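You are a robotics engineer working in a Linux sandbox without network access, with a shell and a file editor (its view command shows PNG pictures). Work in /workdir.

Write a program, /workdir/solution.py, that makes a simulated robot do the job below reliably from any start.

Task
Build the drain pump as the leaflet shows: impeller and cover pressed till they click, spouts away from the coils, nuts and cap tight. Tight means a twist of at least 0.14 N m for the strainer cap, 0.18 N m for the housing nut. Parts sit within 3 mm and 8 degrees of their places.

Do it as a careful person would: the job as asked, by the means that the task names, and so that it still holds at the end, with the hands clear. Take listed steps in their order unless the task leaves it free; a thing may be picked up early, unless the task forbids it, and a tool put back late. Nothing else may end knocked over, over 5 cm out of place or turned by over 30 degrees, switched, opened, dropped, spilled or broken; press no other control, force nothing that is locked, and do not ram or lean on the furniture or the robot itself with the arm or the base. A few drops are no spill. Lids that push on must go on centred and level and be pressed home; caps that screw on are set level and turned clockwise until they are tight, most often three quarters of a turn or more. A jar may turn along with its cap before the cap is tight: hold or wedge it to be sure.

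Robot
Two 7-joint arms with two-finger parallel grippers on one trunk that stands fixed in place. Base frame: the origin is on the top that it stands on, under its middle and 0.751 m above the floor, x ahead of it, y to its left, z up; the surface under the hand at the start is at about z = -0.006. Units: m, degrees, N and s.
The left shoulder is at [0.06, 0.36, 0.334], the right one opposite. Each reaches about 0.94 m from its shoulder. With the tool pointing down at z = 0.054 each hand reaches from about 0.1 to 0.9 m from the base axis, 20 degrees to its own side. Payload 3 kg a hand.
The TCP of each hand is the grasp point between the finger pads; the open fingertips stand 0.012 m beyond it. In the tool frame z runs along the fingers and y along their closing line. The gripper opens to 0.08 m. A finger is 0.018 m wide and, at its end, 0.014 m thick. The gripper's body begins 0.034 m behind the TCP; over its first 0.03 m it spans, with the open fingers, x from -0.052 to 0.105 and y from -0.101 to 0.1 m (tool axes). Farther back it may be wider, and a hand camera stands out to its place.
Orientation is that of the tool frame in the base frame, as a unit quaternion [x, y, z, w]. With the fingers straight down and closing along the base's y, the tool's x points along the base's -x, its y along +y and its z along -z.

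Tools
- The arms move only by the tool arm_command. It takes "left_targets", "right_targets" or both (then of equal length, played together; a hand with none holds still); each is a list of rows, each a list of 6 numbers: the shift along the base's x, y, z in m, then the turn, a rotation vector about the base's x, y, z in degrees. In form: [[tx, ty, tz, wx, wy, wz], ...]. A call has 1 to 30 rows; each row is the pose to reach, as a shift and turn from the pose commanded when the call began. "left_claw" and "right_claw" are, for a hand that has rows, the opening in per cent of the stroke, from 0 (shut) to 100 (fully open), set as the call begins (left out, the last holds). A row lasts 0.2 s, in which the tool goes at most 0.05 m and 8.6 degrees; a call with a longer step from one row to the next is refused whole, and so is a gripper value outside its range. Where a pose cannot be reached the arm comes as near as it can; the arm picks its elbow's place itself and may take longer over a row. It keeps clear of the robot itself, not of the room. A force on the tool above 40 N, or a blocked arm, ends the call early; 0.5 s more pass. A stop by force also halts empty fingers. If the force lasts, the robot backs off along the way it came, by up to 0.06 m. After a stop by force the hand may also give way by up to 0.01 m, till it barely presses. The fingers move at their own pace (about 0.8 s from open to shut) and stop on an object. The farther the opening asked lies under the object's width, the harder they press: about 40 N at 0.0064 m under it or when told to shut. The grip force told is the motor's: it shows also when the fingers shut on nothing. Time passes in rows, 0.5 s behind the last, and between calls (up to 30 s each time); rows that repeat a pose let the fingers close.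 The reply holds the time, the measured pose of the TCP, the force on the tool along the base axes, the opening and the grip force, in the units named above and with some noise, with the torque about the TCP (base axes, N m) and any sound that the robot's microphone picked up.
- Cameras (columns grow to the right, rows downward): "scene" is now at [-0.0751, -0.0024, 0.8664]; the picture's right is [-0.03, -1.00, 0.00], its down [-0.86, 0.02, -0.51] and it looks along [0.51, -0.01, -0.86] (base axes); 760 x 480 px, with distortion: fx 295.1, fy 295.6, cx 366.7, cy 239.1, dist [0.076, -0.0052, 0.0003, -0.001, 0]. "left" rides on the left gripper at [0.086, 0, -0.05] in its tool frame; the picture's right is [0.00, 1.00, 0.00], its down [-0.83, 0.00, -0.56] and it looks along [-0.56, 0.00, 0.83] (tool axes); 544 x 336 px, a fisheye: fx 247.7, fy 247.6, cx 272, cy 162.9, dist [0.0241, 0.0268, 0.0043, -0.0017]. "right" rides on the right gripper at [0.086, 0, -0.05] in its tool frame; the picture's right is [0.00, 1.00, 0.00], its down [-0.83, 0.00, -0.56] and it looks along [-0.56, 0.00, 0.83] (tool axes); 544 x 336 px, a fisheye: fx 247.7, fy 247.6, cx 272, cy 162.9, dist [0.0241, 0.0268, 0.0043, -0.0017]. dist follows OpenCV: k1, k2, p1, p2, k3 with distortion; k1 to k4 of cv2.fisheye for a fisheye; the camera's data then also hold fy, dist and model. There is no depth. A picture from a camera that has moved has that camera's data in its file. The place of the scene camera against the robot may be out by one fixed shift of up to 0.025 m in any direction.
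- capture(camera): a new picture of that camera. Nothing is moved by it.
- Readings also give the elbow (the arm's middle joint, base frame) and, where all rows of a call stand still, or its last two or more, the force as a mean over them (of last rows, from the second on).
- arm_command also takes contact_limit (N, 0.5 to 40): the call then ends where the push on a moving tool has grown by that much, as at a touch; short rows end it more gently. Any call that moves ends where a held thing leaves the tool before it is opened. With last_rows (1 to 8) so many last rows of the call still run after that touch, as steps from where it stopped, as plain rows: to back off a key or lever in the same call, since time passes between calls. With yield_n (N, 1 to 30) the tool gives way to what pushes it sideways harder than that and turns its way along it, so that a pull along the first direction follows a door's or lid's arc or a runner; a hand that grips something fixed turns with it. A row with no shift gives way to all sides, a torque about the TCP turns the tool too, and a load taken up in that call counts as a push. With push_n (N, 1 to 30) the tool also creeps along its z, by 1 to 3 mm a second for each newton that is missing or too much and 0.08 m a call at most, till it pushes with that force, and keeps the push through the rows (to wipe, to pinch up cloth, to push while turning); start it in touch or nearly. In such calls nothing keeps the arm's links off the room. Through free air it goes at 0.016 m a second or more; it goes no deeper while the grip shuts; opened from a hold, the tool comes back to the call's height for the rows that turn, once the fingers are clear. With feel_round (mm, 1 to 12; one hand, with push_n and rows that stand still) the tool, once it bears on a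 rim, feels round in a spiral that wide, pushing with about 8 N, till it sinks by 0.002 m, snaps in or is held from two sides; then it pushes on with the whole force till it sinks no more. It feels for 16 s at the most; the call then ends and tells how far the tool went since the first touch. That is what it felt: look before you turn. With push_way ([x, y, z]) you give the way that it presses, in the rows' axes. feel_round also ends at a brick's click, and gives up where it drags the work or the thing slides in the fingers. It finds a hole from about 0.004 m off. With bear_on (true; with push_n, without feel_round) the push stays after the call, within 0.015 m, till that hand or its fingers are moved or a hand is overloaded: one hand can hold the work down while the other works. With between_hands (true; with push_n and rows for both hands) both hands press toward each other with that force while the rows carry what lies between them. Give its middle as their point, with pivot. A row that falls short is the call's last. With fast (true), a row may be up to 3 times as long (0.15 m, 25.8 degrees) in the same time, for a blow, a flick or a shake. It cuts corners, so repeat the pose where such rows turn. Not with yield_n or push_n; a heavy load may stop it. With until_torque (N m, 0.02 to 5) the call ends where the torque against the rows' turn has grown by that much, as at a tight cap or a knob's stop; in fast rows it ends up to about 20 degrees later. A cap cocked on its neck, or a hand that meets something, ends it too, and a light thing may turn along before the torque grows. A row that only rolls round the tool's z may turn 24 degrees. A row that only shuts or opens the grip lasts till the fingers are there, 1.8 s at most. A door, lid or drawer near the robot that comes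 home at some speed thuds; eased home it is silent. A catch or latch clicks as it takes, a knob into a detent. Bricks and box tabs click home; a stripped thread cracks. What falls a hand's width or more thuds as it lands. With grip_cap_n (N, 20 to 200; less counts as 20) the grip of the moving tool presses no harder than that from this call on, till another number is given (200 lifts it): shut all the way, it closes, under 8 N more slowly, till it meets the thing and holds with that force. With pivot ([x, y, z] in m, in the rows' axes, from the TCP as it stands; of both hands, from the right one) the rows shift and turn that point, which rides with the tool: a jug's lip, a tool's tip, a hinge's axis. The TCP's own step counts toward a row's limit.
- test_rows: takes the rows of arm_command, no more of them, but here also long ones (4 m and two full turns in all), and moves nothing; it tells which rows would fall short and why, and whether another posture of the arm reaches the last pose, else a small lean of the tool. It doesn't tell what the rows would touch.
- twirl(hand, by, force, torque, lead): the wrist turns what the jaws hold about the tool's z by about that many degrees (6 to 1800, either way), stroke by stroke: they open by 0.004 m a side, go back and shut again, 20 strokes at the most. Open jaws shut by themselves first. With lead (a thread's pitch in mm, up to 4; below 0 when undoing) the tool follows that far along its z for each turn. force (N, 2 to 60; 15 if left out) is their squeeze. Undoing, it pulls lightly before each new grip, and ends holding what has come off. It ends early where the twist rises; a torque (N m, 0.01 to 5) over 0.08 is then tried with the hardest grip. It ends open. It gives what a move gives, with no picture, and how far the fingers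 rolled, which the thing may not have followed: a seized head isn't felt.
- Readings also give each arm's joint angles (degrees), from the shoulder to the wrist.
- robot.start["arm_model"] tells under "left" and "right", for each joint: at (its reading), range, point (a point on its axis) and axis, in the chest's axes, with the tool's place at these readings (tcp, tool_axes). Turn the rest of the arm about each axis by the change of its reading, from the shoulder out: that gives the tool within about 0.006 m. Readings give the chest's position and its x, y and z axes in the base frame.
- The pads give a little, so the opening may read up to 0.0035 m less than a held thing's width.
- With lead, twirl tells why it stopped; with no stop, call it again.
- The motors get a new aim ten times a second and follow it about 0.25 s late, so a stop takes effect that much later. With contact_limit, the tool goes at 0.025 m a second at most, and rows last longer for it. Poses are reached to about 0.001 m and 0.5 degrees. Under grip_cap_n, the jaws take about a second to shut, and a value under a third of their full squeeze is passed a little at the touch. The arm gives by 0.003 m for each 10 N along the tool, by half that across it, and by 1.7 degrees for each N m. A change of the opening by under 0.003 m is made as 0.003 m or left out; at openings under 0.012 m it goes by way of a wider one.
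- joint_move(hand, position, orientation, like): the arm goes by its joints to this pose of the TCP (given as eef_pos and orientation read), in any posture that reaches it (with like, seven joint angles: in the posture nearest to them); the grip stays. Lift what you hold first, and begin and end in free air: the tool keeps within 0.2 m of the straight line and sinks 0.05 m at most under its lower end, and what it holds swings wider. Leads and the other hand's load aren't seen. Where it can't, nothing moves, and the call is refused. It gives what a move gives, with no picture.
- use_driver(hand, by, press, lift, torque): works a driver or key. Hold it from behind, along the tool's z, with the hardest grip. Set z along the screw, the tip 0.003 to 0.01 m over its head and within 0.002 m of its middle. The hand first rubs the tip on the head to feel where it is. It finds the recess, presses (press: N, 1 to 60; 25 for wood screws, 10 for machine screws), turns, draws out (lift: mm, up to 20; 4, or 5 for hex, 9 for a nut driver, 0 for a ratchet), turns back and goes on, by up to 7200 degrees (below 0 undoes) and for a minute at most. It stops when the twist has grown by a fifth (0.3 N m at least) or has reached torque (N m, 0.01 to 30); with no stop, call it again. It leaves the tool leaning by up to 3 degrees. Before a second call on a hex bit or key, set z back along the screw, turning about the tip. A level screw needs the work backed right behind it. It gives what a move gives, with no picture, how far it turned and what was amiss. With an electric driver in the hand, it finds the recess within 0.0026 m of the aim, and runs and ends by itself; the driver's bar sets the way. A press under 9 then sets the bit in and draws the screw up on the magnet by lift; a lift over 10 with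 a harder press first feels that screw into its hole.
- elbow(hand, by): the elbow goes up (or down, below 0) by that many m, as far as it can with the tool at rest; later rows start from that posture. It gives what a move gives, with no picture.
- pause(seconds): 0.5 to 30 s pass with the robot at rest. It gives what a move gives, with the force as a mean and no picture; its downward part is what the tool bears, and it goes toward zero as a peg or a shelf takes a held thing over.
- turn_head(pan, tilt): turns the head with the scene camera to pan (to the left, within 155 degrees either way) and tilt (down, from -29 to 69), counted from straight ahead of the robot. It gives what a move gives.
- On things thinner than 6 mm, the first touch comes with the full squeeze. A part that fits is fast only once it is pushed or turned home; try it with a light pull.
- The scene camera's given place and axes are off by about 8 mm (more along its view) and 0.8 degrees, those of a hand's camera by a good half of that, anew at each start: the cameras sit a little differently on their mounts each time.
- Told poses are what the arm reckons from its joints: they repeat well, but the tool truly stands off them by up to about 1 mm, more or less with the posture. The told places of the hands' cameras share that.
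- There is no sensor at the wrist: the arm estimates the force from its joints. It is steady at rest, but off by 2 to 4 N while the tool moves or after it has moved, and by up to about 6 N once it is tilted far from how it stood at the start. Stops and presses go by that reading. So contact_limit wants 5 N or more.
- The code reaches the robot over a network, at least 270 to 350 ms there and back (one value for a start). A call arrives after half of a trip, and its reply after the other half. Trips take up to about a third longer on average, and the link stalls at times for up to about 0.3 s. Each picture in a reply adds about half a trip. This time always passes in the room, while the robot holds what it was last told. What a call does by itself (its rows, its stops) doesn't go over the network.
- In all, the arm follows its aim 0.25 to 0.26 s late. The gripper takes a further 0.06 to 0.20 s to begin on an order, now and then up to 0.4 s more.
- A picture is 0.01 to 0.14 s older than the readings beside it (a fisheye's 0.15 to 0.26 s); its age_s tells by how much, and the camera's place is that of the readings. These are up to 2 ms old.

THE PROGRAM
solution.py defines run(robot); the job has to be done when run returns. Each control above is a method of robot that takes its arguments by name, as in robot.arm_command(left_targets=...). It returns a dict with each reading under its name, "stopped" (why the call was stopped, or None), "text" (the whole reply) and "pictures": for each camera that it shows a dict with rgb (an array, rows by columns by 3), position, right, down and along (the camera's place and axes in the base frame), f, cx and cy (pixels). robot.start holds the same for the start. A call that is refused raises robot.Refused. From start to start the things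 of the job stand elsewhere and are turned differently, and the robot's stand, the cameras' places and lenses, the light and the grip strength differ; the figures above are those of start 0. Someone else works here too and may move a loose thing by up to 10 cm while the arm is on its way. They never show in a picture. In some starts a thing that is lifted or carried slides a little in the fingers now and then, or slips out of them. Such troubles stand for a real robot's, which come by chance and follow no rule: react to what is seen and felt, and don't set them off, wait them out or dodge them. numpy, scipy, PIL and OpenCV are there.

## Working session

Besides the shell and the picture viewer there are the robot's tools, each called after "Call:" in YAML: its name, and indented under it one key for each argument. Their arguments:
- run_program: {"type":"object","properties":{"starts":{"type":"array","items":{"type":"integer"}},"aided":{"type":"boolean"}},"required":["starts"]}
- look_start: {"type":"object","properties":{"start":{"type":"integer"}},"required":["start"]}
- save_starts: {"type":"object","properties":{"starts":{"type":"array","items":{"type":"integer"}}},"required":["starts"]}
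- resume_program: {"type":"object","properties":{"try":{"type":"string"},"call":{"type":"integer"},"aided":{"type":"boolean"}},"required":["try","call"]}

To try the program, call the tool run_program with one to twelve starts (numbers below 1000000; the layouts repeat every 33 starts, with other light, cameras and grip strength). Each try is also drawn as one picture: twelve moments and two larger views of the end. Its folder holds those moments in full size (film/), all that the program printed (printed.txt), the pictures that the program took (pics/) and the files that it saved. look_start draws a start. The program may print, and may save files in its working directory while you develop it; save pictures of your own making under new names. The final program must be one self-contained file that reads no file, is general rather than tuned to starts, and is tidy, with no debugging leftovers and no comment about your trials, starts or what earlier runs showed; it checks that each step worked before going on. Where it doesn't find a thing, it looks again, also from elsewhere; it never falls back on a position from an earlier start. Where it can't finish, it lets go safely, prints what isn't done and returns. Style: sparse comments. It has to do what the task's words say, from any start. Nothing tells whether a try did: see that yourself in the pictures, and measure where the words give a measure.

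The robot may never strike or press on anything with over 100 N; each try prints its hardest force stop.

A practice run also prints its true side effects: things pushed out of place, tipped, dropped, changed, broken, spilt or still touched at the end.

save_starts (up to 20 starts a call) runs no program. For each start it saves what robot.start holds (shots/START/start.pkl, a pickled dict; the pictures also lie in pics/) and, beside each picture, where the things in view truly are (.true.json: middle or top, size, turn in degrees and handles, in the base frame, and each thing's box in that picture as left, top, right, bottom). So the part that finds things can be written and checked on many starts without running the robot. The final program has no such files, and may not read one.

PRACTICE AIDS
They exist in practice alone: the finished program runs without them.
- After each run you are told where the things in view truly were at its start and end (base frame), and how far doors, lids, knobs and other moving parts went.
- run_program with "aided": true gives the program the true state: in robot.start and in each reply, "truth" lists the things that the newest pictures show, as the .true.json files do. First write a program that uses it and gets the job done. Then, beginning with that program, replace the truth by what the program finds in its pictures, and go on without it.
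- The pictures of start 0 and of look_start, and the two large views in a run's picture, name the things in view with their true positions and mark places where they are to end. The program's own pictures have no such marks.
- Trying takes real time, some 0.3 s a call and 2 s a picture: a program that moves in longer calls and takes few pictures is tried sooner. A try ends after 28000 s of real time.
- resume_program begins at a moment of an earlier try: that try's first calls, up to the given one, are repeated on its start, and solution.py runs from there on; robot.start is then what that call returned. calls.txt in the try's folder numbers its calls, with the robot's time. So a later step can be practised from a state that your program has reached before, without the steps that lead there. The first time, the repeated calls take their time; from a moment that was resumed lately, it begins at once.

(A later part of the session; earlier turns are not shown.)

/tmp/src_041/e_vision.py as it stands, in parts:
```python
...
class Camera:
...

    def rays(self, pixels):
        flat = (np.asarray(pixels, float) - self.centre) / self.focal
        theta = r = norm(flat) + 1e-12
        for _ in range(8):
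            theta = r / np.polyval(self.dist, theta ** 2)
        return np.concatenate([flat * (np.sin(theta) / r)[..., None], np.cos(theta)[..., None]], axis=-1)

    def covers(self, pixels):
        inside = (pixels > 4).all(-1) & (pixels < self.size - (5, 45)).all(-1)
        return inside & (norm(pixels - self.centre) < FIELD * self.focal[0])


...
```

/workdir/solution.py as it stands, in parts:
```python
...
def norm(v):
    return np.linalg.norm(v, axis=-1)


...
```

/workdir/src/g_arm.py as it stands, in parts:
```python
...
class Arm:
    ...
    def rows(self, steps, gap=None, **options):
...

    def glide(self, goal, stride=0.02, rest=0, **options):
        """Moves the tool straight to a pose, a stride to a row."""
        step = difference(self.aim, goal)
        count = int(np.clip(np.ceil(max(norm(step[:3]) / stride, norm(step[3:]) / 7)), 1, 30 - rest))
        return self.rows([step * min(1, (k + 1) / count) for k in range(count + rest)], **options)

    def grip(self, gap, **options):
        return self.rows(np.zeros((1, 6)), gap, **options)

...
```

```bash
cd /workdir && python3 - <<'E'
import re
p='src/e_vision.py'; s=open(p).read()
a=s.index("    def rays(self, pixels):"); b=s.index("    def covers(self, pixels):")
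s=s[:a]+s[b:]; open(p,'w').write(s)
p='src/g_arm.py'; s=open(p).read()
s=s.replace("def glide(self, goal, stride=0.02, rest=0, **options):","def glide(self, goal, stride=0.02, **options):")
s=s.replace("norm(step[3:]) / 7)), 1, 30 - rest))","norm(step[3:]) / 7)), 1, 30))")
s=s.replace("return self.rows([step * min(1, (k + 1) / count) for k in range(count + rest)], **options)","return self.rows([step * (k + 1) / count for k in range(count)], **options)")
s=s.replace("""    def grip(self, gap, **options):
        return self.rows(np.zeros((1, 6)), gap, **options)""","""    def grip(self, gap):
        return self.rows(np.zeros((1, 6)), gap)""")
open(p,'w').write(s)
E
grep -n "rays(" dev/*.py | head; cat dev/wrap.py; cat src/*.py > solution.py; python3 -m py_compile solution.py && wc solution.py; awk 'length>120' solution.py | wc -l; cat src/h_cell.py src/i_scout.py
```

```text
dev/ba.py:21:            ra,rb=cam.rays(g(a))@A[:3,:3].T,cam.rays(g(b))@B[:3,:3].T
# ---- dev only
import pickle, time, types, traceback, sys, os
np.set_printoptions(precision=2, suppress=True, linewidth=200)
KEY={'rotor':'magnet rotor','bearing':'brass bearing','impeller':'white impeller','seal':'red pump seal','housing':'pump housing','nut':'housing nut','strainer':'blue strainer','cap':'strainer cap','cover':'yellow terminal cover'}
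def true_pose(t):
    n = t['name']; T = shift(*t['centre']) @ turn(Z, t['yaw'] + (90 if 'board' in n or 'leaf' in n else 0)) @ shift(z=-t['size'][2] / 2)
    return T @ shift(y={'pump motor': .0125, 'pump housing': -.017}.get(n, 0))
D = types.SimpleNamespace(n=0, calls=[], truth={}, depth=0, log=None, cell=None, ck={}, t0=time.time())
def log(*a):
    print(f"{D.n:4d} {D.cell.readings['time']:6.0f}s", '  ' * D.depth, *a, file=D.log, flush=True)
def note_truth(r):
    for t in r.get('truth') or []:
        k = t['name']
        if 'nut' in k:
            same = [u for u in r['truth'] if u['name'] == k]; old = D.truth.get(k, [])
            keep = [o for o in old if all(norm(np.subtract(o['centre'], u['centre'])) > .003 for u in same)]
            D.truth[k] = (same + keep)[:4]
        else: D.truth[k] = [t]
def terr(part, pose):
    ts = D.truth.get(KEY[part.name.split()[-1]])
    if not ts or pose is None: return ''
    m = apply(pose, part.shape.middle); t = min(ts, key=lambda t: norm(m - t['centre']))
    if part.shape is HOUSING: m = apply(pose, [0, .017, .039])
    return f"err {(m - t['centre']) / MM} tilt {tilt(pose):.1f}/{t['tilt']} yaw {heading(pose[:3, 0]):.1f}/{t['yaw']}"
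def perr():
    ts = D.truth.get('pump motor')
    if not ts or D.cell.pump.pose is None: return ''
    return f"pump err {(difference(true_pose(ts[0]), D.cell.pump.pose) / POSE_UNITS)[[0, 1, 2, 5]]}"
def onpump(part):
    ts, m = D.truth.get(KEY[part.name.split()[-1]]), D.truth.get('pump motor')
    if not ts or not m: return ''
    M = true_pose(m[0]); t = min(ts, key=lambda t: norm(apply(M, np.r_[part.place, part.home] * MM) - t['centre']))
    c = apply(inverse(M), t['centre']) / MM - np.r_[part.place, part.shape.middle[2] / MM] - (0, 17 * (part.shape is HOUSING), 0)
    return f"TRUE on pump {c} home {part.home} tilt {t['tilt']} yaw {wrap(t['yaw'] - m[0]['yaw']):.1f}"
def state(F):
    c = F.cell; m = F.scout.mosaic
    return dict(n=D.n, table=c.table, headroom=c.headroom, pump=c.pump.pose, leaflet=(c.leaflet.shape is LEAFLET, c.leaflet.pose), boards=[(b.shape is ROTOR_BOARD, b.pose) for b in c.boards],
                loose={p.name: (p.pose, p.place) for p in c.loose}, fitted={p.name: (p.pose, p.place) for p in c.fitted}, mounts=[a.camera.mount for a in c.arms], snaps=c.clicked,
                loads=[a.load and (a.load.part.name, a.load.pose, a.load.width, a.load.seen, a.load.origin) for a in c.arms], truth=dict(D.truth),
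                readings={k: v for k, v in c.readings.items() if k not in ('pictures', 'arm_model', 'truth', 'text')})
def restore(F, s, mosaic=None):
    c = F.cell; D.n = s['n']; D.truth = dict(s['truth']); c.table, c.headroom, c.pump.pose, c.clicked = s['table'], s['headroom'], s['pump'], s['snaps']; c.readings.update(s['readings'])
    c.leaflet = Thing(LEAFLET if s['leaflet'][0] else UNSEEN, s['leaflet'][1]); c.boards = [Thing(ROTOR_BOARD if r else HOUSING_BOARD, p) for r, p in s['boards']]
    parts = {p.name: p for p in c.loose}
    for p in list(c.loose):
        if p.name in s['fitted']:
            p.pose, p.place = s['fitted'][p.name]; c.pump.shape = c.pump.shape.joined(p.shape, p.seats(p.place, p.home)[0]); c.loose.remove(p); c.fitted.append(p)
        else: p.pose, p.place = s['loose'][p.name]
    for a, m, l in zip(c.arms, s['mounts'], s['loads']): a.camera.mount = m; a.load = l and Load(parts[l[0]], *(l[1:] + (None,))[:4])
    if mosaic:
        m = F.scout.mosaic = Mosaic.__new__(Mosaic); m.__dict__.update(mosaic)
    return parts
def traced(cls, name, after=None, before=None):
    if not hasattr(cls, name): return
    f = getattr(cls, name)
    def g(self, *a, **k):
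        if before: log(name, before(self, *a))
        D.depth += 1; t = time.time()
        try: r = f(self, *a, **k)
        except Trouble as e:
            D.depth -= 1; log(name, 'TROUBLE', e); raise
        D.depth -= 1
        if after: log(name, '->', after(self, r, *a), f'[{time.time() - t:.0f}]')
        return r
    setattr(cls, name, g)
def instrument():
    raw = Cell.call
    def call(self, control, **a):
        D.cell = self; D.n += 1
        try: r = raw(self, control, **a)
        except Trouble as e:
            D.calls.append((control, a, str(e), None)); log('REFUSED', str(e)[:200]); raise
        note_truth(r); keep = {k: v for k, v in r.items() if k != 'pictures'}
        if control == 'capture':
            p = dict(r['pictures'][a['camera']]); p['rgb'] = cv2.imencode('.png', p['rgb'])[1]; keep['pictures'] = {a['camera']: p}
        D.calls.append((control, a, keep, state(D.F) if control == 'capture' else None))
        heard = [l for l in r['text'].splitlines() if 'heard' in l or 'out of reach' in l or 'felt' in l]
        if control == 'arm_command':
            h = 'left' if 'left_targets' in a else 'right'; P = np.array(r[h + '_eef_pos'])
            if self.pump.pose is not None and norm((P - self.pump.pose[:3, 3])[:2]) < .09: P = apply(inverse(self.pump.pose), P)
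            o = {k: (round(v, 1) if isinstance(v, float) else v) for k, v in a.items() if 'targets' not in k and k != 'push_way'}
            log('.', h[0], len(a[h + '_targets']), np.array(a[h + '_targets'][-1]) / POSE_UNITS, o, 'at', P / MM, 'F', r[h + '_wrist_force'], 'Tz', r[h + '_ft_torque'][2], 'gap', r[h + '_finger_gap'], r[h + '_gripper_force'], r['stopped'] or '', *heard)
        elif r.get('stopped') or heard: log('.', control, r['stopped'], *heard)
        return r
    Cell.call = call
    traced(Scout, 'explore', lambda s, r: '\n' + '\n'.join(f'      {p.name} {"NONE" if p.pose is None else terr(p, p.pose)}' for p in s.cell.loose))
    traced(Scout, 'find_pump', lambda s, r, v: f'{r} {perr()}')
    traced(Scout, 'calibrate', lambda s, r, a, v: f'{a.side} {r} {difference(a.camera.told, a.camera.mount) / POSE_UNITS} {perr()}')
    traced(Scout, 'recognise', lambda s, r, p, v, *a: f'{p.name} {len(v)} {r[0]:.2f} {terr(p, r[1])}')
    traced(Scout, 'inspect', lambda s, r, p, *a: f'{r} {terr(p, p.pose)}')
    traced(Scout, 'follow_pump', lambda s, r, v: f'{len(v)} {perr()}')
    traced(Scout, 'survey', None, lambda s, o: o)
    traced(Planner, 'next_move', lambda s, r: r and f'{r[0].arm.side} cost {r[0].cost:.1f} lean {180 - tilt(r[0].grasp):.0f} {"direct" if r[1] is None else "STAGED"}')
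    traced(Fitter, 'take', lambda s, r, p, k: terr(p, k.arm.pose @ k.arm.load.pose), lambda s, p, k: '')
    traced(Fitter, 'see_load', lambda s, r, arm, view, *a: f'{r[0]:.2f} {terr(arm.load.part, view.tool @ r[1])}')
    traced(Fitter, 'check_load', lambda s, r, arm: terr(arm.load.part, r.tool @ arm.load.pose))
    for n in ('insert', 'set_down', 'recover', 'press', 'screw', 'let_go', 'hover', 'nudge', 'make_room'): traced(Fitter, n, None, lambda *a: '')
    traced(Fitter, 'sink', lambda s, r, *a: f'{r / MM:.1f}')
    traced(Fitter, 'review', lambda s, r, p, *a: f'{r if r is None else round(r, 1)} {terr(p, p.pose)} {onpump(p)}')
    def ck(s, p):
        D.ck[p.name] = state(s); return '======== ' + p.name
    traced(Fitter, 'install', lambda s, r, p: f'DONE {p.name} {onpump(p)}', ck)
    g = globals(); rf = g['refine']
    def refine_(views, shape, *a, **k):
        r = rf(views, shape, *a, **k)
        if sys._getframe(1).f_code.co_name not in ('identify', '<genexpr>'): log('refine', sys._getframe(1).f_code.co_name, f'{r[0]:.2f}')
        return r
    g['refine'] = refine_
    init = Fitter.__init__
    def init_(self, robot):
        init(self, robot); D.F = self; D.cell = self.cell; D.start = dict(robot.start); note_truth(robot.start)
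    Fitter.__init__ = init_
def resumed(robot, path, name):
    d = pickle.load(open(f'/workdir/runs/{path}/rec.pkl', 'rb'))
    F = Fitter(types.SimpleNamespace(start=d['start'])); F.cell.robot = robot
    return F, restore(F, d['ck'][name], d['mosaic'])
main = run
def run(robot):
    watchdog(LIMIT); D.log = open('log.txt', 'w'); instrument()
    try: main(robot)
    except BaseException:
        traceback.print_exc(file=D.log); print(traceback.format_exc()[-400:])
    finally:
        signal.alarm(0); log('END', f'{time.time() - D.t0:.0f}'); m = D.F.scout.mosaic
        pickle.dump(dict(start=D.start, calls=D.calls, ck=D.ck, n0=D.n - len(D.calls), mosaic=m and dict(points=m.points.astype(np.float32), top=m.top, seen=m.seen)), open('rec.pkl', 'wb'))
LIMIT = 7000
_walk = Arm.walk
def walk_(self, *a):
    r = _walk(self, *a)
    if not r: log('REPLAN', self.side, self.posture)
    return r
Arm.walk = walk_
  2132  12847 105858 solution.py
0
# ---------------------------------------------------------------- the work cell

@dataclasses.dataclass(eq=False)
class Thing:
    shape: Shape
    pose: np.ndarray = None


@dataclasses.dataclass(eq=False)
class Part:
    """A part of the pump, with its measures in mm."""

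    name: str
    shape: Shape
    tone: tuple
    radius: float
    grips: list           # yaw of the hand, width between the pads, offset from the axis
    tips: tuple           # how far up the part the fingertips end, coming from above and from below
    entry: float          # height of its foot on the motor: where it first meets the pump,
    release: float        # where the fingers let go of it,
    home: float           # and where it ends
    places: tuple = ((0, 0),)
    snug: float = 1.9     # how high its rim may seem to stand for it to be left alone,
    slack: float = 2.4    # and for it to count as home
    sunk: float = 6       # how far under its home it may seem to be
    showing: Shape = None  # what shows of it on the pump, if not all,
    evident: float = 0.45  # and the share of those edges that proves it to be there
    period: int = 0       # the turn after which it looks the same; 0 if it is round
    keyed: bool = False
    by_eye: bool = False  # whether the camera tells its pose in the fingers better than the grasp does
    topples: bool = True
    rights: float = 20    # the tilt from which it falls back on its foot
    push_gap: float = 0   # opening of the fingers that press on its top
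    clicks: bool = False
    twist: float = 0
    pitch: float = 0
    pose: np.ndarray = None
    place: tuple = (0, 0)
    dead_ends: list = dataclasses.field(default_factory=list)

    def attitudes(self, propped):
        """Groups of the ways in which the part may rest, the commonest first; with propped, also against something."""
        spins = range(0, self.period or 1, 10)
        tilts = (0, 90, 180) + propped * (45, 135) if self.topples else (0,) + propped * (35, 85)
        for tipped in tilts:
            if tipped % 180:
                for spin in spins[::9]:
                    yield [turn(Z, yaw) @ turn(Y, tipped) @ turn(Z, spin) for yaw in range(0, 360, 12)]
            else:
                yield [turn(Z, spin) @ turn(Y, tipped) for spin in spins]

    def grasps(self, pose):
        """Ways to take the part at a pose: cost, tool pose on the part, and width."""
        lying, found = abs(pose[2, 2]) < 0.6, []
        for (yaw, width, offset), lean in itertools.product(self.grips, range(-174, 181, 6)):
            hand = hand_pose(yaw, lean)
            _, sideways, down = pose[2, :3] @ hand[:3, :3]
            if down > -0.55 or abs(sideways) > 0.45:
                continue
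            depth = PAD_TIP * abs(hand[2, 2]) + PAD_HALF * abs(hand[2, 0])
            hand = shift(z=(self.tips[0] + depth if abs(lean) <= 90 else self.tips[1] - depth) * MM) @ hand
            if offset:  # a ring that is held by its wall centres itself on the fingertips
                hand = shift(*-PAD_TIP * MM * hand[:2, 2]) @ hand @ shift(y=offset * MM)
            across = turn(Z, yaw)[:3, 0]
            cost = (min(abs(lean), 180 - abs(lean)) / (10 if offset else 28)) ** 2 + 3 * sideways ** 2
            for lift in (0, 3.5, 7) if lying else (0, 2):
                away = (across * np.sign(pose[2, :3] @ across) if lying else Z) * lift * MM
                found.append((cost + lift / (7 if lying else 1), shift(*away) @ hand, width * MM))
        return sorted(found, key=lambda grasp: grasp[0])

    def pinches(self, pose):
        """Like grasps, but wherever the pads meet the part at opposite points: good enough to move it aside."""
        skin, found = apply(pose, self.shape.skin(1.5 * MM)), []
        zero = heading(pose[:3, 2] if abs(pose[2, 2]) < 0.6 else pose[:3, 0])
        shares = (1, 0.6, 0.3) if self.shape.middle[2] > 0.02 else (1, 0.5)
        lifts = (0, 3, 6, 20) if self.shape is SEAL else (0, 3, 6)
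        for share, yaw, lean, lift in itertools.product(shares, range(0, 360, 15), range(-45, 46, 9), lifts):
            hand = placed(hand_pose(zero + yaw, lean), apply(pose, share * self.shape.middle * Z))
            hand[2, 3] = max(hand[2, 3], skin[:, 2].min() + (PAD_TIP + 3) * MM) + lift * MM
            local = apply(inverse(hand), skin)
            local = local[(np.abs(local[:, 0]) < PAD_HALF * MM) & (local[:, 2] < PAD_TIP * MM)]
            if len(local):
                a, b = (local[np.abs(local[:, 1] - end(local[:, 1])) < 0.3 * MM].mean(0) for end in (min, max))
                width, askew = b[1] - a[1], angle(b - a, Y)
                on_pads = -(6 if self.shape is SEAL else 30) < min(a[2], b[2]) / MM < PAD_TIP - 3
                if askew < 17 and 0.008 < width < 0.07 and on_pads:
                    grasp = inverse(pose) @ hand @ shift(y=(a[1] + b[1]) / 2)
                    found.append(((lean / 28) ** 2 + askew / 10 + min(lift / 6, 1) + width / 0.015, grasp, width))
        return sorted(found, key=lambda grasp: grasp[0])

    @property
    def seat(self):
        return shift(*np.r_[self.place, self.home] * MM)

    def seats(self, place, height):
        yaws = range(0, 360, self.period if self.keyed else 15)
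        return [shift(*np.r_[place, height] * MM) @ turn(Z, yaw) for yaw in yaws]


@contextlib.contextmanager
def overlooking(parts):
    """Treats some parts for a while as if they were not there."""
    poses = [part.pose for part in parts]
    for part in parts:
        part.pose = None
    yield
    for part, pose in zip(parts, poses):
        part.pose = pose


def all_round(width, offsets=(0,)):
    return [(yaw, width, offset) for yaw in range(0, 360, 15) for offset in offsets]


def pump_parts():
    """The parts in the leaflet's order."""
    nuts = [Part(f"{which} housing nut", NUT, (-0.95, 0.15, 0), 12.5, all_round(25), (13, 17), 80, 72, 66,
                 places=((-STUD, 0), (STUD, 0)), rights=14, twist=0.18, pitch=1) for which in ("first", "second")]
    return [
        Part("rotor", ROTOR, (-1, 0, 0.02), 14, all_round(12), (40, 63), 63, 25, 20, rights=4),
< truncated lines 256-284 >
...                                               for arm in self.arms for shape in (ARM_FOOT, FOOT_PLATE)]

    def call(self, control, **arguments):
        try:
            reply = getattr(self.robot, control)(**arguments)
        except self.robot.Refused as refusal:
            raise Trouble(f"{control} was refused: {refusal}") from None
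        self.readings.update(reply)
        self.clicked |= any("heard" in line and ("snap" in line or "click" in line)
                            for line in reply["text"].splitlines())
        return reply

    def things(self, ignore=()):
        return [(thing.shape, thing.pose) for thing in (*self.body, self.leaflet, self.pump, *self.boards, *self.loose)
                if thing.pose is not None and thing not in ignore]

    def room(self, points, radii, ignore=()):
        """For each set of balls, its least distance to the table and the things on it."""
        hull = points.min(1), points.max(1)
        gaps = [shape_gap(shape, pose, points, radii, hull) for shape, pose in self.things(ignore)]
        return np.min(gaps + [(points[..., 2] - radii).min(1) - self.table - self.headroom], axis=0)

    def in_view(self, target, eye):
        """Whether nothing but what is at a point itself stands between it and the eye."""
        line = np.linspace(target, eye, 24)
        for shape, pose in self.things():
            points = apply(inverse(pose), line)
            boxed = ((points > shape.low) & (points < shape.high)).all(1)
            boxed &= norm(line - target) > 0.05 * boxed[0]
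            if boxed.any() and shape.distance(points[boxed]).min() < 0:
                return False
        return True


# ---------------------------------------------------------------- keeping track of things

COPPER = (-0.7, 0.8, 0.06)
SURE, LIKELY, SEEN = 0.6, 0.45, 0.36


class Scout:
    """Finds the things on the table and measures where they are."""

    def __init__(self, cell):
        self.cell, self.mosaic = cell, None

    def explore(self):
        cell = self.cell
        for arm in cell.arms:
            arm.glide(shift(z=max(0.35 - arm.pose[2, 3], 0)) @ arm.pose)
        for arm in sorted(cell.arms, key=lambda arm: arm.posture[0]):
            arm.travel(PARKED)
        for offset in (0, 15, -12):
            views = self.survey(offset)
            self.find_leaflet(views)
            if self.find_pump(views) and all(self.calibrate(arm, views) for arm in self.by_readiness()):
                cell.table = cell.pump.pose[2, 3]
                self.take_stock(views)
                cell.headroom = 0
                return
        raise Trouble("the motor was not found")

    def by_readiness(self):
        return sorted(self.cell.arms, key=lambda arm: arm.parked)

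    def survey(self, offset):
        return [view for arm in self.by_readiness() for view in arm.survey(offset)]

    def find_leaflet(self, views):
        mosaic = Mosaic(views, self.cell.table + 6 * MM)
        rise = np.clip(np.gradient(mosaic.tone[..., 0], axis=0), -0.05, 0.05) * (mosaic.points[..., 0] > 0.3)
        for pose in mosaic.oblongs(rise, np.array([0.004, 0.21]), 0.03, np.arange(-25, 26), 1):
            self.cell.leaflet = Thing(LEAFLET, pose)

    def find_pump(self, views):
        cell, pump = self.cell, self.cell.pump
        others, attitudes = cell.things([pump]), [turn(Z, a) for a in range(0, 360, 6)]
        for spot in Mosaic(views, cell.table + 0.04, others).spots(COPPER, 0.04, 6):
            merit, pose = identify(best_views(views, spot, 1), pump.shape, attitudes, np.r_[spot[:2], cell.table],
                                   shifts(0.04), others)
            if merit > LIKELY:
                pump.pose = placed(turn(Z, heading(pose[:3, 0])), pose[:3, 3])
                return True
        return False

    def calibrate(self, arm, views):
        """Measures, on the motor, where a camera truly sits on its hand."""
        pump, camera = self.cell.pump, arm.camera
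        middle, others = apply(pump.pose, MOTOR.middle), self.cell.things([pump])
        views = best_views([view for view in views if view.camera is camera], middle, 4)
        views += arm.look_round(middle, 0.21, 6, turning=1)
        for search in (20, 5):
            mount, pose = camera.mount, pump.pose

            def scenery(x):
                camera.mount, pump.pose = stepped(mount, x[:6] * POSE_UNITS), stepped(pose, x[6:] * POSE_UNITS)
                return [(view, MOTOR, pump.pose, others) for view in views]

            sights = adjust(scenery, (6, 6, 6, 0.5, 0.5, 0.5, 5, 5, 5, 0.01, 0.01, 3), search)[1]
        if support(sights) < LIKELY:
            camera.mount = camera.told
        return support(sights) >= LIKELY

    def take_stock(self, views):
        """Finds the boards and all loose parts anew."""
        cell = self.cell
        cell.boards = []
        for part in cell.loose:
            part.pose = None
        self.mosaic = Mosaic(views, cell.table + BOARD_HEIGHT, cell.things())
        wood = np.clip(self.mosaic.tone[..., 1], 0, 0.3) * self.mosaic.top
        for pose in self.mosaic.oblongs(wood, HOUSING_BOARD.high[:2], 0.02, np.arange(-90, 90, 3), 3):
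            pose[2, 3], near = cell.table, best_views(views, pose[:3, 3], 4)
            merit, pose, shape = best((*refine(near, shape, pose @ turn(Z, a), FLAT_ON_TABLE, cell.things()), shape)
                                      for shape, a in ((HOUSING_BOARD, 0), (ROTOR_BOARD, 0), (ROTOR_BOARD, 180)))
            if merit > LIKELY and len(cell.boards) < 2:
                cell.boards.append(Thing(shape, pose))
        for part in sorted(cell.loose, key=lambda part: -part.radius / 40 - 3 * abs(part.tone[1])):
            part.pose = next(self.candidates(part, views), None)

    def candidates(self, part, views):
        """Poses at which the views seem to show a part: the clear ones first."""
        cell, doubtful = self.cell, []
        others = cell.things([part])
        mosaic = Mosaic(views, cell.table + 4 * MM + min(part.shape.middle[2], 0.016), others)
        for spot in mosaic.spots(part.tone, part.radius * MM, 12):
            moves = shifts(0.008 + part.shape.reach / 4)
            found = self.recognise(part, best_views(views, spot, 3), np.r_[spot[:2], cell.table], moves, SURE)
            if found[0] > SURE:
                yield found[1]
            elif found[0] > SEEN:
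                doubtful.append(found)
        yield from (pose for _, pose in sorted(doubtful, key=lambda found: -found[0])[:3])

    def recognise(self, part, views, spot, moves, enough, *guesses):
        found, others = (0, None), self.cell.things([part])
        upright, *toppled = part.attitudes(self.cell.setbacks > 0)
        for attitudes in (upright, *guesses, *toppled):
            if views and found[0] < enough:
                merit, pose = identify(views, part.shape, attitudes, spot, moves, others)
                merit, pose = self.right_way_round(part, views, merit, pose) if merit > SEEN else (merit, pose)
                if self.credible(part, pose, self.rivals(part) if merit > SURE else []):
                    found = best([found, (merit - 0.02 * (tilt(pose) > 45), pose)])
        return found

    def right_way_round(self, part, views, merit, pose):
        """The better of a fit and its twin, which has the part's body in the same place but turned half round."""
        shape, others, body = part.shape, self.cell.things([part]), part.shape.solids[0].pose
        twin = pose @ body @ turn(Z if shape is HOUSING else X, 180) @ inverse(body)
        if shape is CAP:
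            return merit, best(sweep(views, CAP, way, np.zeros((1, 3)), others) for way in (pose, twin))[1]
        if shape is HOUSING or tilt(pose) > 45:
            rival = identify(views, shape, [twin], footing(shape, twin), shifts(0.008, (-0.004, 0, 0.004)), others)
            return best([(merit, pose), rival, refine(views, shape, twin, LOOSE, others)])
        return merit, pose

    def rivals(self, part):
        """The other small parts, which may have been mistaken for this one."""
        return [other for other in self.cell.loose if other.radius < 20 and other is not part]

    def credible(self, part, pose, ignore):
        """A part's top is clear of other things, and it is hardly where twice it could not be taken."""
        middle, skin = apply(pose, part.shape.middle), apply(pose, part.shape.skin(3 * MM))
        gaps = [shape.distance(apply(inverse(place), skin[skin[:, 2] > middle[2]]))
                for shape, place in self.cell.things([part, *ignore])]
        failures = sum(norm(middle - spot) < 0.025 for spot in part.dead_ends)
        return np.mean(np.min(gaps, axis=0) < 2 * MM) < 0.3 and failures < 2

    def look_at(self, point, distance, count, side=None):
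        """Views of a point, if need be from a given side, by the arm that is best placed for it."""
        def awkwardness(arm):
            return abs(norm((point - arm.chain.shoulder)[:2]) - 0.4) + 0.3 * arm.parked

        views = []
        for farther, arm in itertools.product((0, 0.06, 0.12), sorted(self.cell.arms, key=awkwardness)):
            if len(views) < min(count, 2):
                views += arm.look_round(point, distance + farther, count, side=side)
        return views

    def inspect(self, part, pose):
        """Looks closely at where a part should be; if it is there, measures its pose."""
        part.pose, middle = pose, apply(pose, part.shape.middle)
        foot = max(apply(pose, part.shape.points)[:, 2].min() - BOARD_HEIGHT, self.cell.table)
        views = self.look_at(middle, 0.15 + 0.6 * part.shape.reach, 3)
        merit, pose = self.recognise(part, views, np.r_[middle[:2], foot], shifts(0.012), 0.7, [pose])
        part.pose = None
        if merit > LIKELY:
            part.pose = pose
            part.pose = self.settled(part, self.hollow_down(pose, views) if part.shape is COVER else pose)
        return part.pose is not None

    def hollow_down(self, pose, views):
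        """The cover's pose, rolled so that its foot is the one long face that is open."""
        about = shift(*COVER.middle)
        rolls = sorted((pose @ about @ turn(X, a) @ inverse(about) for a in range(0, 360, 90)), key=tilt)
        inner = np.mgrid[-5:6:2, -2:3:2, :1].reshape(3, -1).T * MM
        frame = np.mgrid[-11:12:22, -4:5:2, :1].reshape(3, -1).T * MM
        for roll in rolls[:0:-1]:
            def frontal(view):
                return unit(roll[:3, 3] - view.pose[:3, 3]) @ roll[:3, 2]

            if max(map(frontal, views)) < SIDE_ON:
                views = views + self.look_at(roll[:3, 3], 0.17, 1, side=-roll[:3, 2])
            view = max(views, key=frontal)
            seen = refine([view], COVER, roll, (1, 1, 1, 0.01, 0.01, 0.01), search=3)[1]
            within, around = (sample(view.image, view.pixels(apply(seen, points))).mean() for points in (inner, frame))
            if frontal(view) > 0.3 and within < 0.8 * around:
                return roll
        return rolls[0]

    def settled(self, part, pose):
        """A measured pose, levelled if the part stands on even ground, and freed of a round part's spin."""
        middle, axis = apply(pose, part.shape.middle), pose[:3, 2]
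        if not part.topples and axis[2] < 0:
            axis = -axis
        if angle(axis, Z) < (2 if self.level_under(part.shape, pose) is None else 7):
            axis = Z
        if part.period:
            pose = swing(pose[:3, 2], axis) @ pose
        else:
            pose = turn(Z, heading(axis)) @ turn(Y, angle(axis, Z))
        return placed(pose, middle) @ shift(*-part.shape.middle)

    def level_under(self, shape, pose, margin=0.0):
        """The height of the ground under a shape, or None if an edge runs under it."""
        points = apply(pose, shape.points)
        for flat, place in self.cell.things():
            if is_flat(flat.corners[0]):
                local = apply(inverse(place), points)
                outside = np.maximum(local - flat.high, flat.low - local)[:, :2].max(1)
                if outside.min() < margin:
                    return apply(place, flat.corners[0])[:, 2].max() if outside.max() < -margin else None
        return self.cell.table

    def locate(self, part):
        if not any(self.inspect(part, pose) for pose in self.whereabouts(part)):
            part.dead_ends.clear()
            raise Missing("it was not found")

    def whereabouts(self, part):
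        """Poses worth a close look: where a part was last seen, then round there, then all over the table."""
        last = part.pose
        by_the_pump = last is not None and norm(difference(last, self.cell.pump.pose)[:2]) < 0.13
        if last is not None:
            yield last
            yield from self.perches(part) if by_the_pump else ()
            yield from self.candidates(part, self.look_at(np.r_[last[:2, 3], self.cell.table], 0.33, 3))
        for offset in (8, -8):
            views = self.survey(offset + 3 * self.cell.setbacks)
            self.track_pump(best_views(views, self.cell.pump.pose[:3, 3], 3))
            self.take_stock(views)
            with overlooking(self.rivals(part)):
                poses = [part.pose] * (part.pose is not None) + list(self.candidates(part, views))
            yield from poses
        yield from () if by_the_pump else self.perches(part)

    def perches(self, part):
        """Poses at which a part seems to lie on the pump, as it may after a drop."""
        pump = self.cell.pump
        views, skin = self.look_at(apply(pump.pose, pump.shape.middle), 0.26, 4), pump.shape.skin(5 * MM)
        tops = skin[~pump.shape.hides(skin, 10 * Z)]
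        tiles = np.unique(np.round(tops / (0.035, 0.035, 0.025)), axis=0, return_inverse=True)[1].ravel()
        spots = [apply(pump.pose, tops[tiles == k].mean(0)) for k in np.flatnonzero(np.bincount(tiles) > 15)]
        found = [self.recognise(part, views, spot, shifts(0.02), SURE) for spot in spots]
        whole = [refine(views, part.shape, pose, LOOSE) for merit, pose in found if merit > SURE]
        return [pose for merit, pose in sorted(whole, key=lambda fit: -fit[0])[:2] if merit > LIKELY]

    def follow_pump(self, views):
        pump = self.cell.pump
        merit, pose = refine(views, pump.shape, pump.pose, FLAT_ON_TABLE, self.cell.things([pump]), 8)
        if merit > SEEN:
            pump.pose = pose
        return merit > SEEN

    def track_pump(self, views):
        """Measures the pump in some views, and searches for it if it is not where it was."""
        cell, pump = self.cell, self.cell.pump
        for _ in range(3):
            if self.follow_pump(views):
                return
            if self.find_pump(self.look_at(pump.pose[:3, 3], 0.38, 3)) or self.find_pump(self.survey(0)):
                pump.pose[2, 3] = cell.table
            views = self.look_at(apply(pump.pose, pump.shape.middle), 0.24, 2)
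        raise Trouble("the pump was not found")
```

Call:
run_program:
  starts: [193,194,195,196,197,198,199,200,201,202,203,204]
  aided: false

```text
start 193: the program ran to its end; ended at 1528 s after 708 calls; force stops 0; side effects: none; picture: runs/048_start193/film.png
truly, at the start (base frame, m): pump motor middle [0.351, 0.07, 0.031], turned 113.0 degrees; brass bearing middle [0.338, 0.274, 0.005], turned 108.0 degrees; red pump seal middle [0.29, 0.404, 0.0], turned -165.0 degrees; pump housing middle [0.404, -0.177, 0.038], turned -52.0 degrees; blue strainer middle [0.156, 0.247, 0.021], turned 98.0 degrees; white impeller middle [0.431, 0.246, 0.0], turned -50.0 degrees; strainer cap middle [0.203, -0.103, 0.012], turned -7.0 degrees; housing nut middle [0.218, -0.286, 0.01], turned -58.0 degrees; housing nut middle [0.191, -0.193, 0.01], turned -142.0 degrees; yellow terminal cover middle [0.291, 0.294, 0.008], turned 86.0 degrees; pump leaflet middle [0.601, 0.159, 0.123], turned -89.0 degrees; rotor board middle [0.286, 0.29, 0.001], turned -85.0 degrees
truly, at the end (base frame, m): pump motor middle [0.351, 0.069, 0.031], turned 114.0 degrees; pump housing middle [0.325, 0.057, 0.09], turned 114.0 degrees; blue strainer middle [0.34, 0.064, 0.117], turned 116.0 degrees; strainer cap middle [0.34, 0.064, 0.131], turned -83.0 degrees; housing nut middle [0.315, 0.121, 0.068], turned -178.0 degrees; housing nut middle [0.365, 0.007, 0.068], turned 157.0 degrees; yellow terminal cover middle [0.396, 0.088, 0.044], turned 113.0 degrees

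start 194: the program ran to its end; ended at 1495 s after 709 calls; force stops 0; side effects: none; picture: runs/048_start194/film.png
truly, at the start (base frame, m): pump motor middle [0.311, 0.107, 0.04], turned 5.0 degrees; magnet rotor middle [0.451, 0.502, 0.033], turned 52.0 degrees; brass bearing middle [0.406, 0.387, 0.014], turned 59.0 degrees; red pump seal middle [0.327, 0.468, 0.012], turned 161.0 degrees; pump housing middle [0.391, -0.21, 0.047], turned 136.0 degrees; blue strainer middle [0.183, 0.437, 0.029], turned -30.0 degrees; white impeller middle [0.378, 0.268, 0.015], turned 146.0 degrees; strainer cap middle [0.255, -0.066, 0.022], turned -18.0 degrees; housing nut middle [0.058, -0.087, 0.011], turned 178.0 degrees; housing nut middle [0.054, -0.164, 0.011], turned -32.0 degrees; yellow terminal cover middle [0.279, 0.368, 0.017], turned -122.0 degrees; pump leaflet middle [0.589, 0.169, 0.133], turned -92.0 degrees; housing board middle [0.292, -0.12, 0.004], turned -92.0 degrees; rotor board middle [0.312, 0.376, 0.01], turned -95.0 degrees
truly, at the end (base frame, m): pump motor middle [0.311, 0.107, 0.04], turned 5.0 degrees; pump housing middle [0.309, 0.137, 0.099], turned 5.0 degrees; strainer cap middle [0.31, 0.12, 0.14], turned -43.0 degrees; housing nut middle [0.371, 0.125, 0.077], turned -151.0 degrees; housing nut middle [0.248, 0.114, 0.077], turned 173.0 degrees; yellow terminal cover middle [0.315, 0.058, 0.053], turned -174.0 degrees
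bearing: it is no longer where it was

start 195: the program ran to its end; ended at 1489 s after 658 calls; force stops 0; side effects: none; picture: runs/048_start195/film.png
truly, at the start (base frame, m): pump motor middle [0.378, 0.24, 0.04], turned 42.0 degrees; magnet rotor middle [0.309, 0.428, 0.041], turned 19.0 degrees; brass bearing middle [0.38, 0.616, 0.006], turned -170.0 degrees; red pump seal middle [0.286, 0.524, 0.012], turned -33.0 degrees; pump housing middle [0.449, -0.004, 0.047], turned 60.0 degrees; blue strainer middle [0.166, 0.438, 0.025], turned -131.0 degrees; white impeller middle [0.445, 0.524, 0.009], turned 86.0 degrees; strainer cap middle [0.304, 0.042, 0.022], turned -78.0 degrees; housing nut middle [0.157, -0.011, 0.011], turned -66.0 degrees; housing nut middle [0.193, -0.071, 0.011], turned 105.0 degrees; yellow terminal cover middle [0.2, 0.568, 0.017], turned 107.0 degrees; rotor board middle [0.304, 0.486, 0.01], turned -87.0 degrees; pump leaflet middle [0.636, 0.245, 0.132], turned -85.0 degrees; housing board middle [0.352, -0.023, 0.004], turned -76.0 degrees
truly, at the end (base frame, m): pump motor middle [0.377, 0.239, 0.04], turned 43.0 degrees; pump housing middle [0.357, 0.26, 0.099], turned 44.0 degrees; strainer cap middle [0.369, 0.248, 0.14], turned -18.0 degrees; housing nut middle [0.323, 0.206, 0.077], turned -146.0 degrees; housing nut middle [0.413, 0.29, 0.077], turned 106.0 degrees; yellow terminal cover middle [0.41, 0.204, 0.053], turned 44.0 degrees

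start 196: the program ran to its end; ended at 1599 s after 686 calls; force stops 0; side effects: none; picture: runs/048_start196/film.png
truly, at the start (base frame, m): pump motor middle [0.288, 0.076, 0.03], turned -2.0 degrees; magnet rotor middle [0.476, 0.372, 0.0], turned 95.0 degrees; brass bearing middle [0.276, 0.183, 0.004], turned 78.0 degrees; red pump seal middle [0.265, 0.255, 0.003], turned 137.0 degrees; pump housing middle [0.419, -0.158, 0.037], turned -67.0 degrees; blue strainer middle [0.377, 0.4, 0.015], turned -108.0 degrees; white impeller middle [0.466, 0.21, 0.003], turned 91.0 degrees; strainer cap middle [0.229, -0.179, 0.011], turned 9.0 degrees; housing nut middle [0.277, -0.288, 0.009], turned 40.0 degrees; housing nut middle [0.096, -0.215, 0.001], turned -31.0 degrees; yellow terminal cover middle [0.337, 0.255, 0.007], turned -36.0 degrees; pump leaflet middle [0.649, 0.004, 0.123], turned -89.0 degrees; rotor board middle [0.325, 0.272, 0.0], turned -89.0 degrees; housing board middle [0.363, -0.221, -0.006], turned -84.0 degrees
truly, at the end (base frame, m): pump motor middle [0.286, 0.078, 0.03], turned -5.0 degrees; pump housing middle [0.288, 0.108, 0.089], turned -5.0 degrees; strainer cap middle [0.287, 0.091, 0.131], turned 134.0 degrees; housing nut middle [0.225, 0.096, 0.067], turned -87.0 degrees; housing nut middle [0.349, 0.084, 0.067], turned -95.0 degrees; yellow terminal cover middle [0.282, 0.029, 0.043], turned 175.0 degrees

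start 197: the program ran to its end; ended at 1959 s after 931 calls; force stops 0; side effects: none; picture: runs/048_start197/film.png
truly, at the start (base frame, m): pump motor middle [0.267, 0.253, 0.039], turned 135.0 degrees; magnet rotor middle [0.443, 0.41, 0.04], turned 109.0 degrees; brass bearing middle [0.203, 0.614, 0.005], turned -160.0 degrees; red pump seal middle [0.35, 0.591, 0.009], turned -108.0 degrees; pump housing middle [0.323, 0.024, 0.046], turned -99.0 degrees; blue strainer middle [0.253, 0.411, 0.032], turned 34.0 degrees; white impeller middle [0.443, 0.496, 0.016], turned -27.0 degrees; strainer cap middle [0.168, 0.081, 0.018], turned -35.0 degrees; housing nut middle [0.133, -0.055, 0.011], turned -96.0 degrees; housing nut middle [0.19, 0.011, 0.018], turned 174.0 degrees; yellow terminal cover middle [0.275, 0.582, 0.016], turned -75.0 degrees; rotor board middle [0.335, 0.484, 0.009], turned -95.0 degrees; pump leaflet middle [0.606, 0.243, 0.131], turned -91.0 degrees; housing board middle [0.286, -0.029, 0.003], turned -99.0 degrees
truly, at the end (base frame, m): pump motor middle [0.266, 0.252, 0.039], turned 133.0 degrees; pump housing middle [0.245, 0.232, 0.098], turned 133.0 degrees; strainer cap middle [0.258, 0.244, 0.139], turned -123.0 degrees; housing nut middle [0.215, 0.289, 0.076], turned 167.0 degrees; housing nut middle [0.3, 0.199, 0.076], turned 128.0 degrees; yellow terminal cover middle [0.302, 0.286, 0.052], turned -47.0 degrees

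start 198: the program ran to its end; ended at 1367 s after 638 calls; force stops 0; side effects: none; picture: runs/048_start198/film.png
truly, at the start (base frame, m): pump motor middle [0.321, -0.039, 0.035], turned 139.0 degrees; magnet rotor middle [0.473, 0.107, 0.028], turned -44.0 degrees; brass bearing middle [0.466, 0.203, 0.001], turned -80.0 degrees; red pump seal middle [0.294, 0.247, 0.008], turned 161.0 degrees; pump housing middle [0.479, -0.358, 0.042], turned 176.0 degrees; blue strainer middle [0.365, 0.334, 0.02], turned -137.0 degrees; white impeller middle [0.292, 0.336, 0.004], turned -48.0 degrees; strainer cap middle [0.248, -0.237, 0.018], turned -149.0 degrees; housing nut middle [0.326, -0.343, 0.014], turned 44.0 degrees; housing nut middle [0.335, -0.392, 0.014], turned 117.0 degrees; yellow terminal cover middle [0.218, 0.261, 0.012], turned 63.0 degrees; pump leaflet middle [0.625, -0.057, 0.128], turned -86.0 degrees; housing board middle [0.351, -0.297, -0.001], turned -88.0 degrees; rotor board middle [0.32, 0.215, 0.005], turned -87.0 degrees
truly, at the end (base frame, m): pump motor middle [0.319, -0.038, 0.035], turned 136.0 degrees; pump housing middle [0.298, -0.06, 0.094], turned 136.0 degrees; strainer cap middle [0.31, -0.048, 0.136], turned -82.0 degrees; housing nut middle [0.355, -0.09, 0.072], turned 2.0 degrees; housing nut middle [0.265, -0.005, 0.072], turned -33.0 degrees; yellow terminal cover middle [0.352, -0.003, 0.048], turned 137.0 degrees

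start 199: the program ran to its end; ended at 1465 s after 703 calls; force stops 0; side effects: none; picture: runs/048_start199/film.png
truly, at the start (base frame, m): pump motor middle [0.268, -0.201, 0.039], turned -154.0 degrees; magnet rotor middle [0.156, 0.067, 0.032], turned 64.0 degrees; brass bearing middle [0.419, 0.077, 0.012], turned 120.0 degrees; red pump seal middle [0.277, 0.134, 0.012], turned -135.0 degrees; pump housing middle [0.46, -0.407, 0.046], turned -108.0 degrees; blue strainer middle [0.331, 0.021, 0.032], turned -8.0 degrees; white impeller middle [0.348, 0.176, 0.008], turned 100.0 degrees; strainer cap middle [0.4, -0.565, 0.022], turned 151.0 degrees; housing nut middle [0.22, -0.58, 0.01], turned -7.0 degrees; housing nut middle [0.307, -0.418, 0.018], turned 96.0 degrees; yellow terminal cover middle [0.203, 0.115, 0.016], turned 87.0 degrees; housing board middle [0.389, -0.472, 0.003], turned -102.0 degrees; pump leaflet middle [0.617, -0.124, 0.132], turned -84.0 degrees; rotor board middle [0.297, 0.05, 0.009], turned -84.0 degrees
truly, at the end (base frame, m): pump motor middle [0.269, -0.201, 0.039], turned -154.0 degrees; pump housing middle [0.282, -0.228, 0.098], turned -154.0 degrees; strainer cap middle [0.274, -0.212, 0.14], turned -116.0 degrees; housing nut middle [0.33, -0.186, 0.076], turned 17.0 degrees; housing nut middle [0.218, -0.239, 0.076], turned 28.0 degrees; yellow terminal cover middle [0.248, -0.158, 0.053], turned -155.0 degrees

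start 200: the program ran to its end; ended at 1526 s after 693 calls; force stops 0; side effects: none; picture: runs/048_start200/film.png
truly, at the start (base frame, m): pump motor middle [0.276, -0.076, 0.032], turned 9.0 degrees; magnet rotor middle [0.48, 0.227, 0.002], turned -90.0 degrees; brass bearing middle [0.45, 0.031, -0.002], turned -126.0 degrees; red pump seal middle [0.28, 0.256, 0.001], turned -69.0 degrees; pump housing middle [0.44, -0.468, 0.039], turned -173.0 degrees; blue strainer middle [0.361, 0.177, 0.025], turned 154.0 degrees; white impeller middle [0.296, 0.055, 0.009], turned -103.0 degrees; strainer cap middle [0.315, -0.281, 0.015], turned 120.0 degrees; housing nut middle [0.25, -0.351, 0.011], turned 9.0 degrees; housing nut middle [0.185, -0.464, 0.003], turned -105.0 degrees; yellow terminal cover middle [0.344, 0.256, 0.001], turned -149.0 degrees; pump leaflet middle [0.626, -0.09, 0.125], turned -87.0 degrees; housing board middle [0.351, -0.389, -0.004], turned -106.0 degrees; rotor board middle [0.317, 0.141, 0.002], turned -89.0 degrees
truly, at the end (base frame, m): pump motor middle [0.275, -0.07, 0.032], turned 7.0 degrees; pump housing middle [0.272, -0.041, 0.091], turned 7.0 degrees; strainer cap middle [0.274, -0.058, 0.133], turned 52.0 degrees; housing nut middle [0.212, -0.065, 0.069], turned -13.0 degrees; housing nut middle [0.335, -0.051, 0.069], turned -68.0 degrees; yellow terminal cover middle [0.281, -0.118, 0.045], turned -173.0 degrees

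start 201: the program ran to its end; ended at 1629 s after 744 calls; force stops 0; side effects: none; picture: runs/048_start201/film.png
truly, at the start (base frame, m): pump motor middle [0.367, -0.224, 0.032], turned -124.0 degrees; magnet rotor middle [0.156, 0.036, 0.025], turned -68.0 degrees; brass bearing middle [0.4, 0.081, 0.006], turned -15.0 degrees; red pump seal middle [0.281, 0.018, 0.004], turned -93.0 degrees; pump housing middle [0.343, -0.553, 0.039], turned 87.0 degrees; blue strainer middle [0.231, 0.173, 0.017], turned -36.0 degrees; white impeller middle [0.406, -0.069, 0.001], turned -176.0 degrees; strainer cap middle [0.224, -0.378, 0.014], turned 99.0 degrees; housing nut middle [0.165, -0.516, 0.003], turned 121.0 degrees; housing nut middle [0.184, -0.461, 0.003], turned -9.0 degrees; yellow terminal cover middle [0.227, 0.103, 0.009], turned -163.0 degrees; pump leaflet middle [0.604, -0.144, 0.124], turned -85.0 degrees; housing board middle [0.326, -0.46, -0.004], turned -86.0 degrees; rotor board middle [0.294, 0.049, 0.002], turned -86.0 degrees
truly, at the end (base frame, m): pump motor middle [0.365, -0.229, 0.032], turned -123.0 degrees; pump housing middle [0.39, -0.244, 0.091], turned -123.0 degrees; strainer cap middle [0.376, -0.235, 0.132], turned -141.0 degrees; housing nut middle [0.409, -0.184, 0.069], turned -153.0 degrees; housing nut middle [0.341, -0.287, 0.069], turned 28.0 degrees; yellow terminal cover middle [0.324, -0.202, 0.045], turned 56.0 degrees
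second housing nut: it is no longer where it was
strainer cap: it is no longer where it was

start 202: the program ran to its end; ended at 1590 s after 728 calls; force stops 0; side effects: none; picture: runs/048_start202/film.png
truly, at the start (base frame, m): pump motor middle [0.273, 0.098, 0.035], turned -26.0 degrees; magnet rotor middle [0.447, 0.415, 0.036], turned 158.0 degrees; brass bearing middle [0.464, 0.264, 0.005], turned 104.0 degrees; red pump seal middle [0.326, 0.395, 0.008], turned 141.0 degrees; pump housing middle [0.402, -0.201, 0.042], turned -172.0 degrees; blue strainer middle [0.214, 0.402, 0.024], turned 19.0 degrees; white impeller middle [0.31, 0.282, 0.012], turned -84.0 degrees; strainer cap middle [0.252, -0.063, 0.018], turned 19.0 degrees; housing nut middle [0.228, -0.183, 0.014], turned 120.0 degrees; housing nut middle [0.169, -0.23, 0.006], turned -88.0 degrees; yellow terminal cover middle [0.388, 0.473, 0.004], turned 164.0 degrees; pump leaflet middle [0.631, 0.08, 0.128], turned -94.0 degrees; rotor board middle [0.344, 0.364, 0.005], turned -100.0 degrees; housing board middle [0.323, -0.141, -0.001], turned -109.0 degrees
truly, at the end (base frame, m): pump motor middle [0.268, 0.095, 0.035], turned -27.0 degrees; pump housing middle [0.283, 0.121, 0.094], turned -27.0 degrees; strainer cap middle [0.275, 0.106, 0.136], turned 81.0 degrees; housing nut middle [0.219, 0.134, 0.072], turned -159.0 degrees; housing nut middle [0.329, 0.077, 0.072], turned -114.0 degrees; yellow terminal cover middle [0.246, 0.051, 0.048], turned 154.0 degrees
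rotor: lifting it was stopped
first housing nut: it is no longer where it was

start 203: the program ran to its end; ended at 1552 s after 727 calls; force stops 0; side effects: none; picture: runs/048_start203/film.png
truly, at the start (base frame, m): pump motor middle [0.349, -0.144, 0.04], turned -121.0 degrees; magnet rotor middle [0.132, 0.034, 0.01], turned -81.0 degrees; brass bearing middle [0.391, 0.234, 0.006], turned 114.0 degrees; red pump seal middle [0.297, 0.163, 0.013], turned -120.0 degrees; pump housing middle [0.379, -0.499, 0.047], turned -161.0 degrees; blue strainer middle [0.399, -0.011, 0.03], turned -59.0 degrees; white impeller middle [0.214, 0.236, 0.009], turned 108.0 degrees; strainer cap middle [0.453, -0.314, 0.019], turned -125.0 degrees; housing nut middle [0.278, -0.398, 0.019], turned 165.0 degrees; yellow terminal cover middle [0.329, 0.1, 0.017], turned 162.0 degrees; pump leaflet middle [0.606, -0.111, 0.133], turned -87.0 degrees; housing board middle [0.313, -0.397, 0.004], turned -88.0 degrees; rotor board middle [0.292, 0.084, 0.01], turned -83.0 degrees
truly, at the end (base frame, m): pump motor middle [0.349, -0.145, 0.04], turned -121.0 degrees; pump housing middle [0.375, -0.16, 0.099], turned -121.0 degrees; strainer cap middle [0.36, -0.152, 0.141], turned -129.0 degrees; housing nut middle [0.327, -0.204, 0.077], turned -64.0 degrees; housing nut middle [0.391, -0.098, 0.077], turned -50.0 degrees; yellow terminal cover middle [0.307, -0.119, 0.053], turned 59.0 degrees
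second housing nut: the arm did not arrive: stopped in row 12 (right hand): the held thing left the tool; the commanded pose is now the measured one
strainer cap: lifting it was stopped

start 204: the program ran to its end; ended at 1346 s after 626 calls; force stops 0; side effects: none; picture: runs/048_start204/film.png
truly, at the start (base frame, m): pump motor middle [0.348, 0.156, 0.03], turned -19.0 degrees; magnet rotor middle [0.37, 0.383, 0.031], turned -118.0 degrees; brass bearing middle [0.491, 0.542, -0.004], turned -153.0 degrees; red pump seal middle [0.396, 0.498, 0.003], turned -170.0 degrees; pump housing middle [0.379, -0.211, 0.037], turned 91.0 degrees; blue strainer middle [0.214, 0.416, 0.015], turned 13.0 degrees; white impeller middle [0.227, 0.536, -0.001], turned 114.0 degrees; strainer cap middle [0.261, 0.018, 0.011], turned 61.0 degrees; housing nut middle [0.225, -0.073, 0.009], turned -140.0 degrees; housing nut middle [0.211, -0.156, 0.009], turned 33.0 degrees; yellow terminal cover middle [0.301, 0.488, 0.007], turned -79.0 degrees; pump leaflet middle [0.627, 0.134, 0.123], turned -91.0 degrees; housing board middle [0.338, -0.103, -0.006], turned -107.0 degrees
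truly, at the end (base frame, m): pump motor middle [0.346, 0.154, 0.03], turned -23.0 degrees; pump housing middle [0.358, 0.181, 0.089], turned -23.0 degrees; strainer cap middle [0.351, 0.165, 0.131], turned 12.0 degrees; housing nut middle [0.294, 0.19, 0.067], turned -70.0 degrees; housing nut middle [0.408, 0.141, 0.067], turned -35.0 degrees; yellow terminal cover middle [0.327, 0.11, 0.044], turned 156.0 degrees
```

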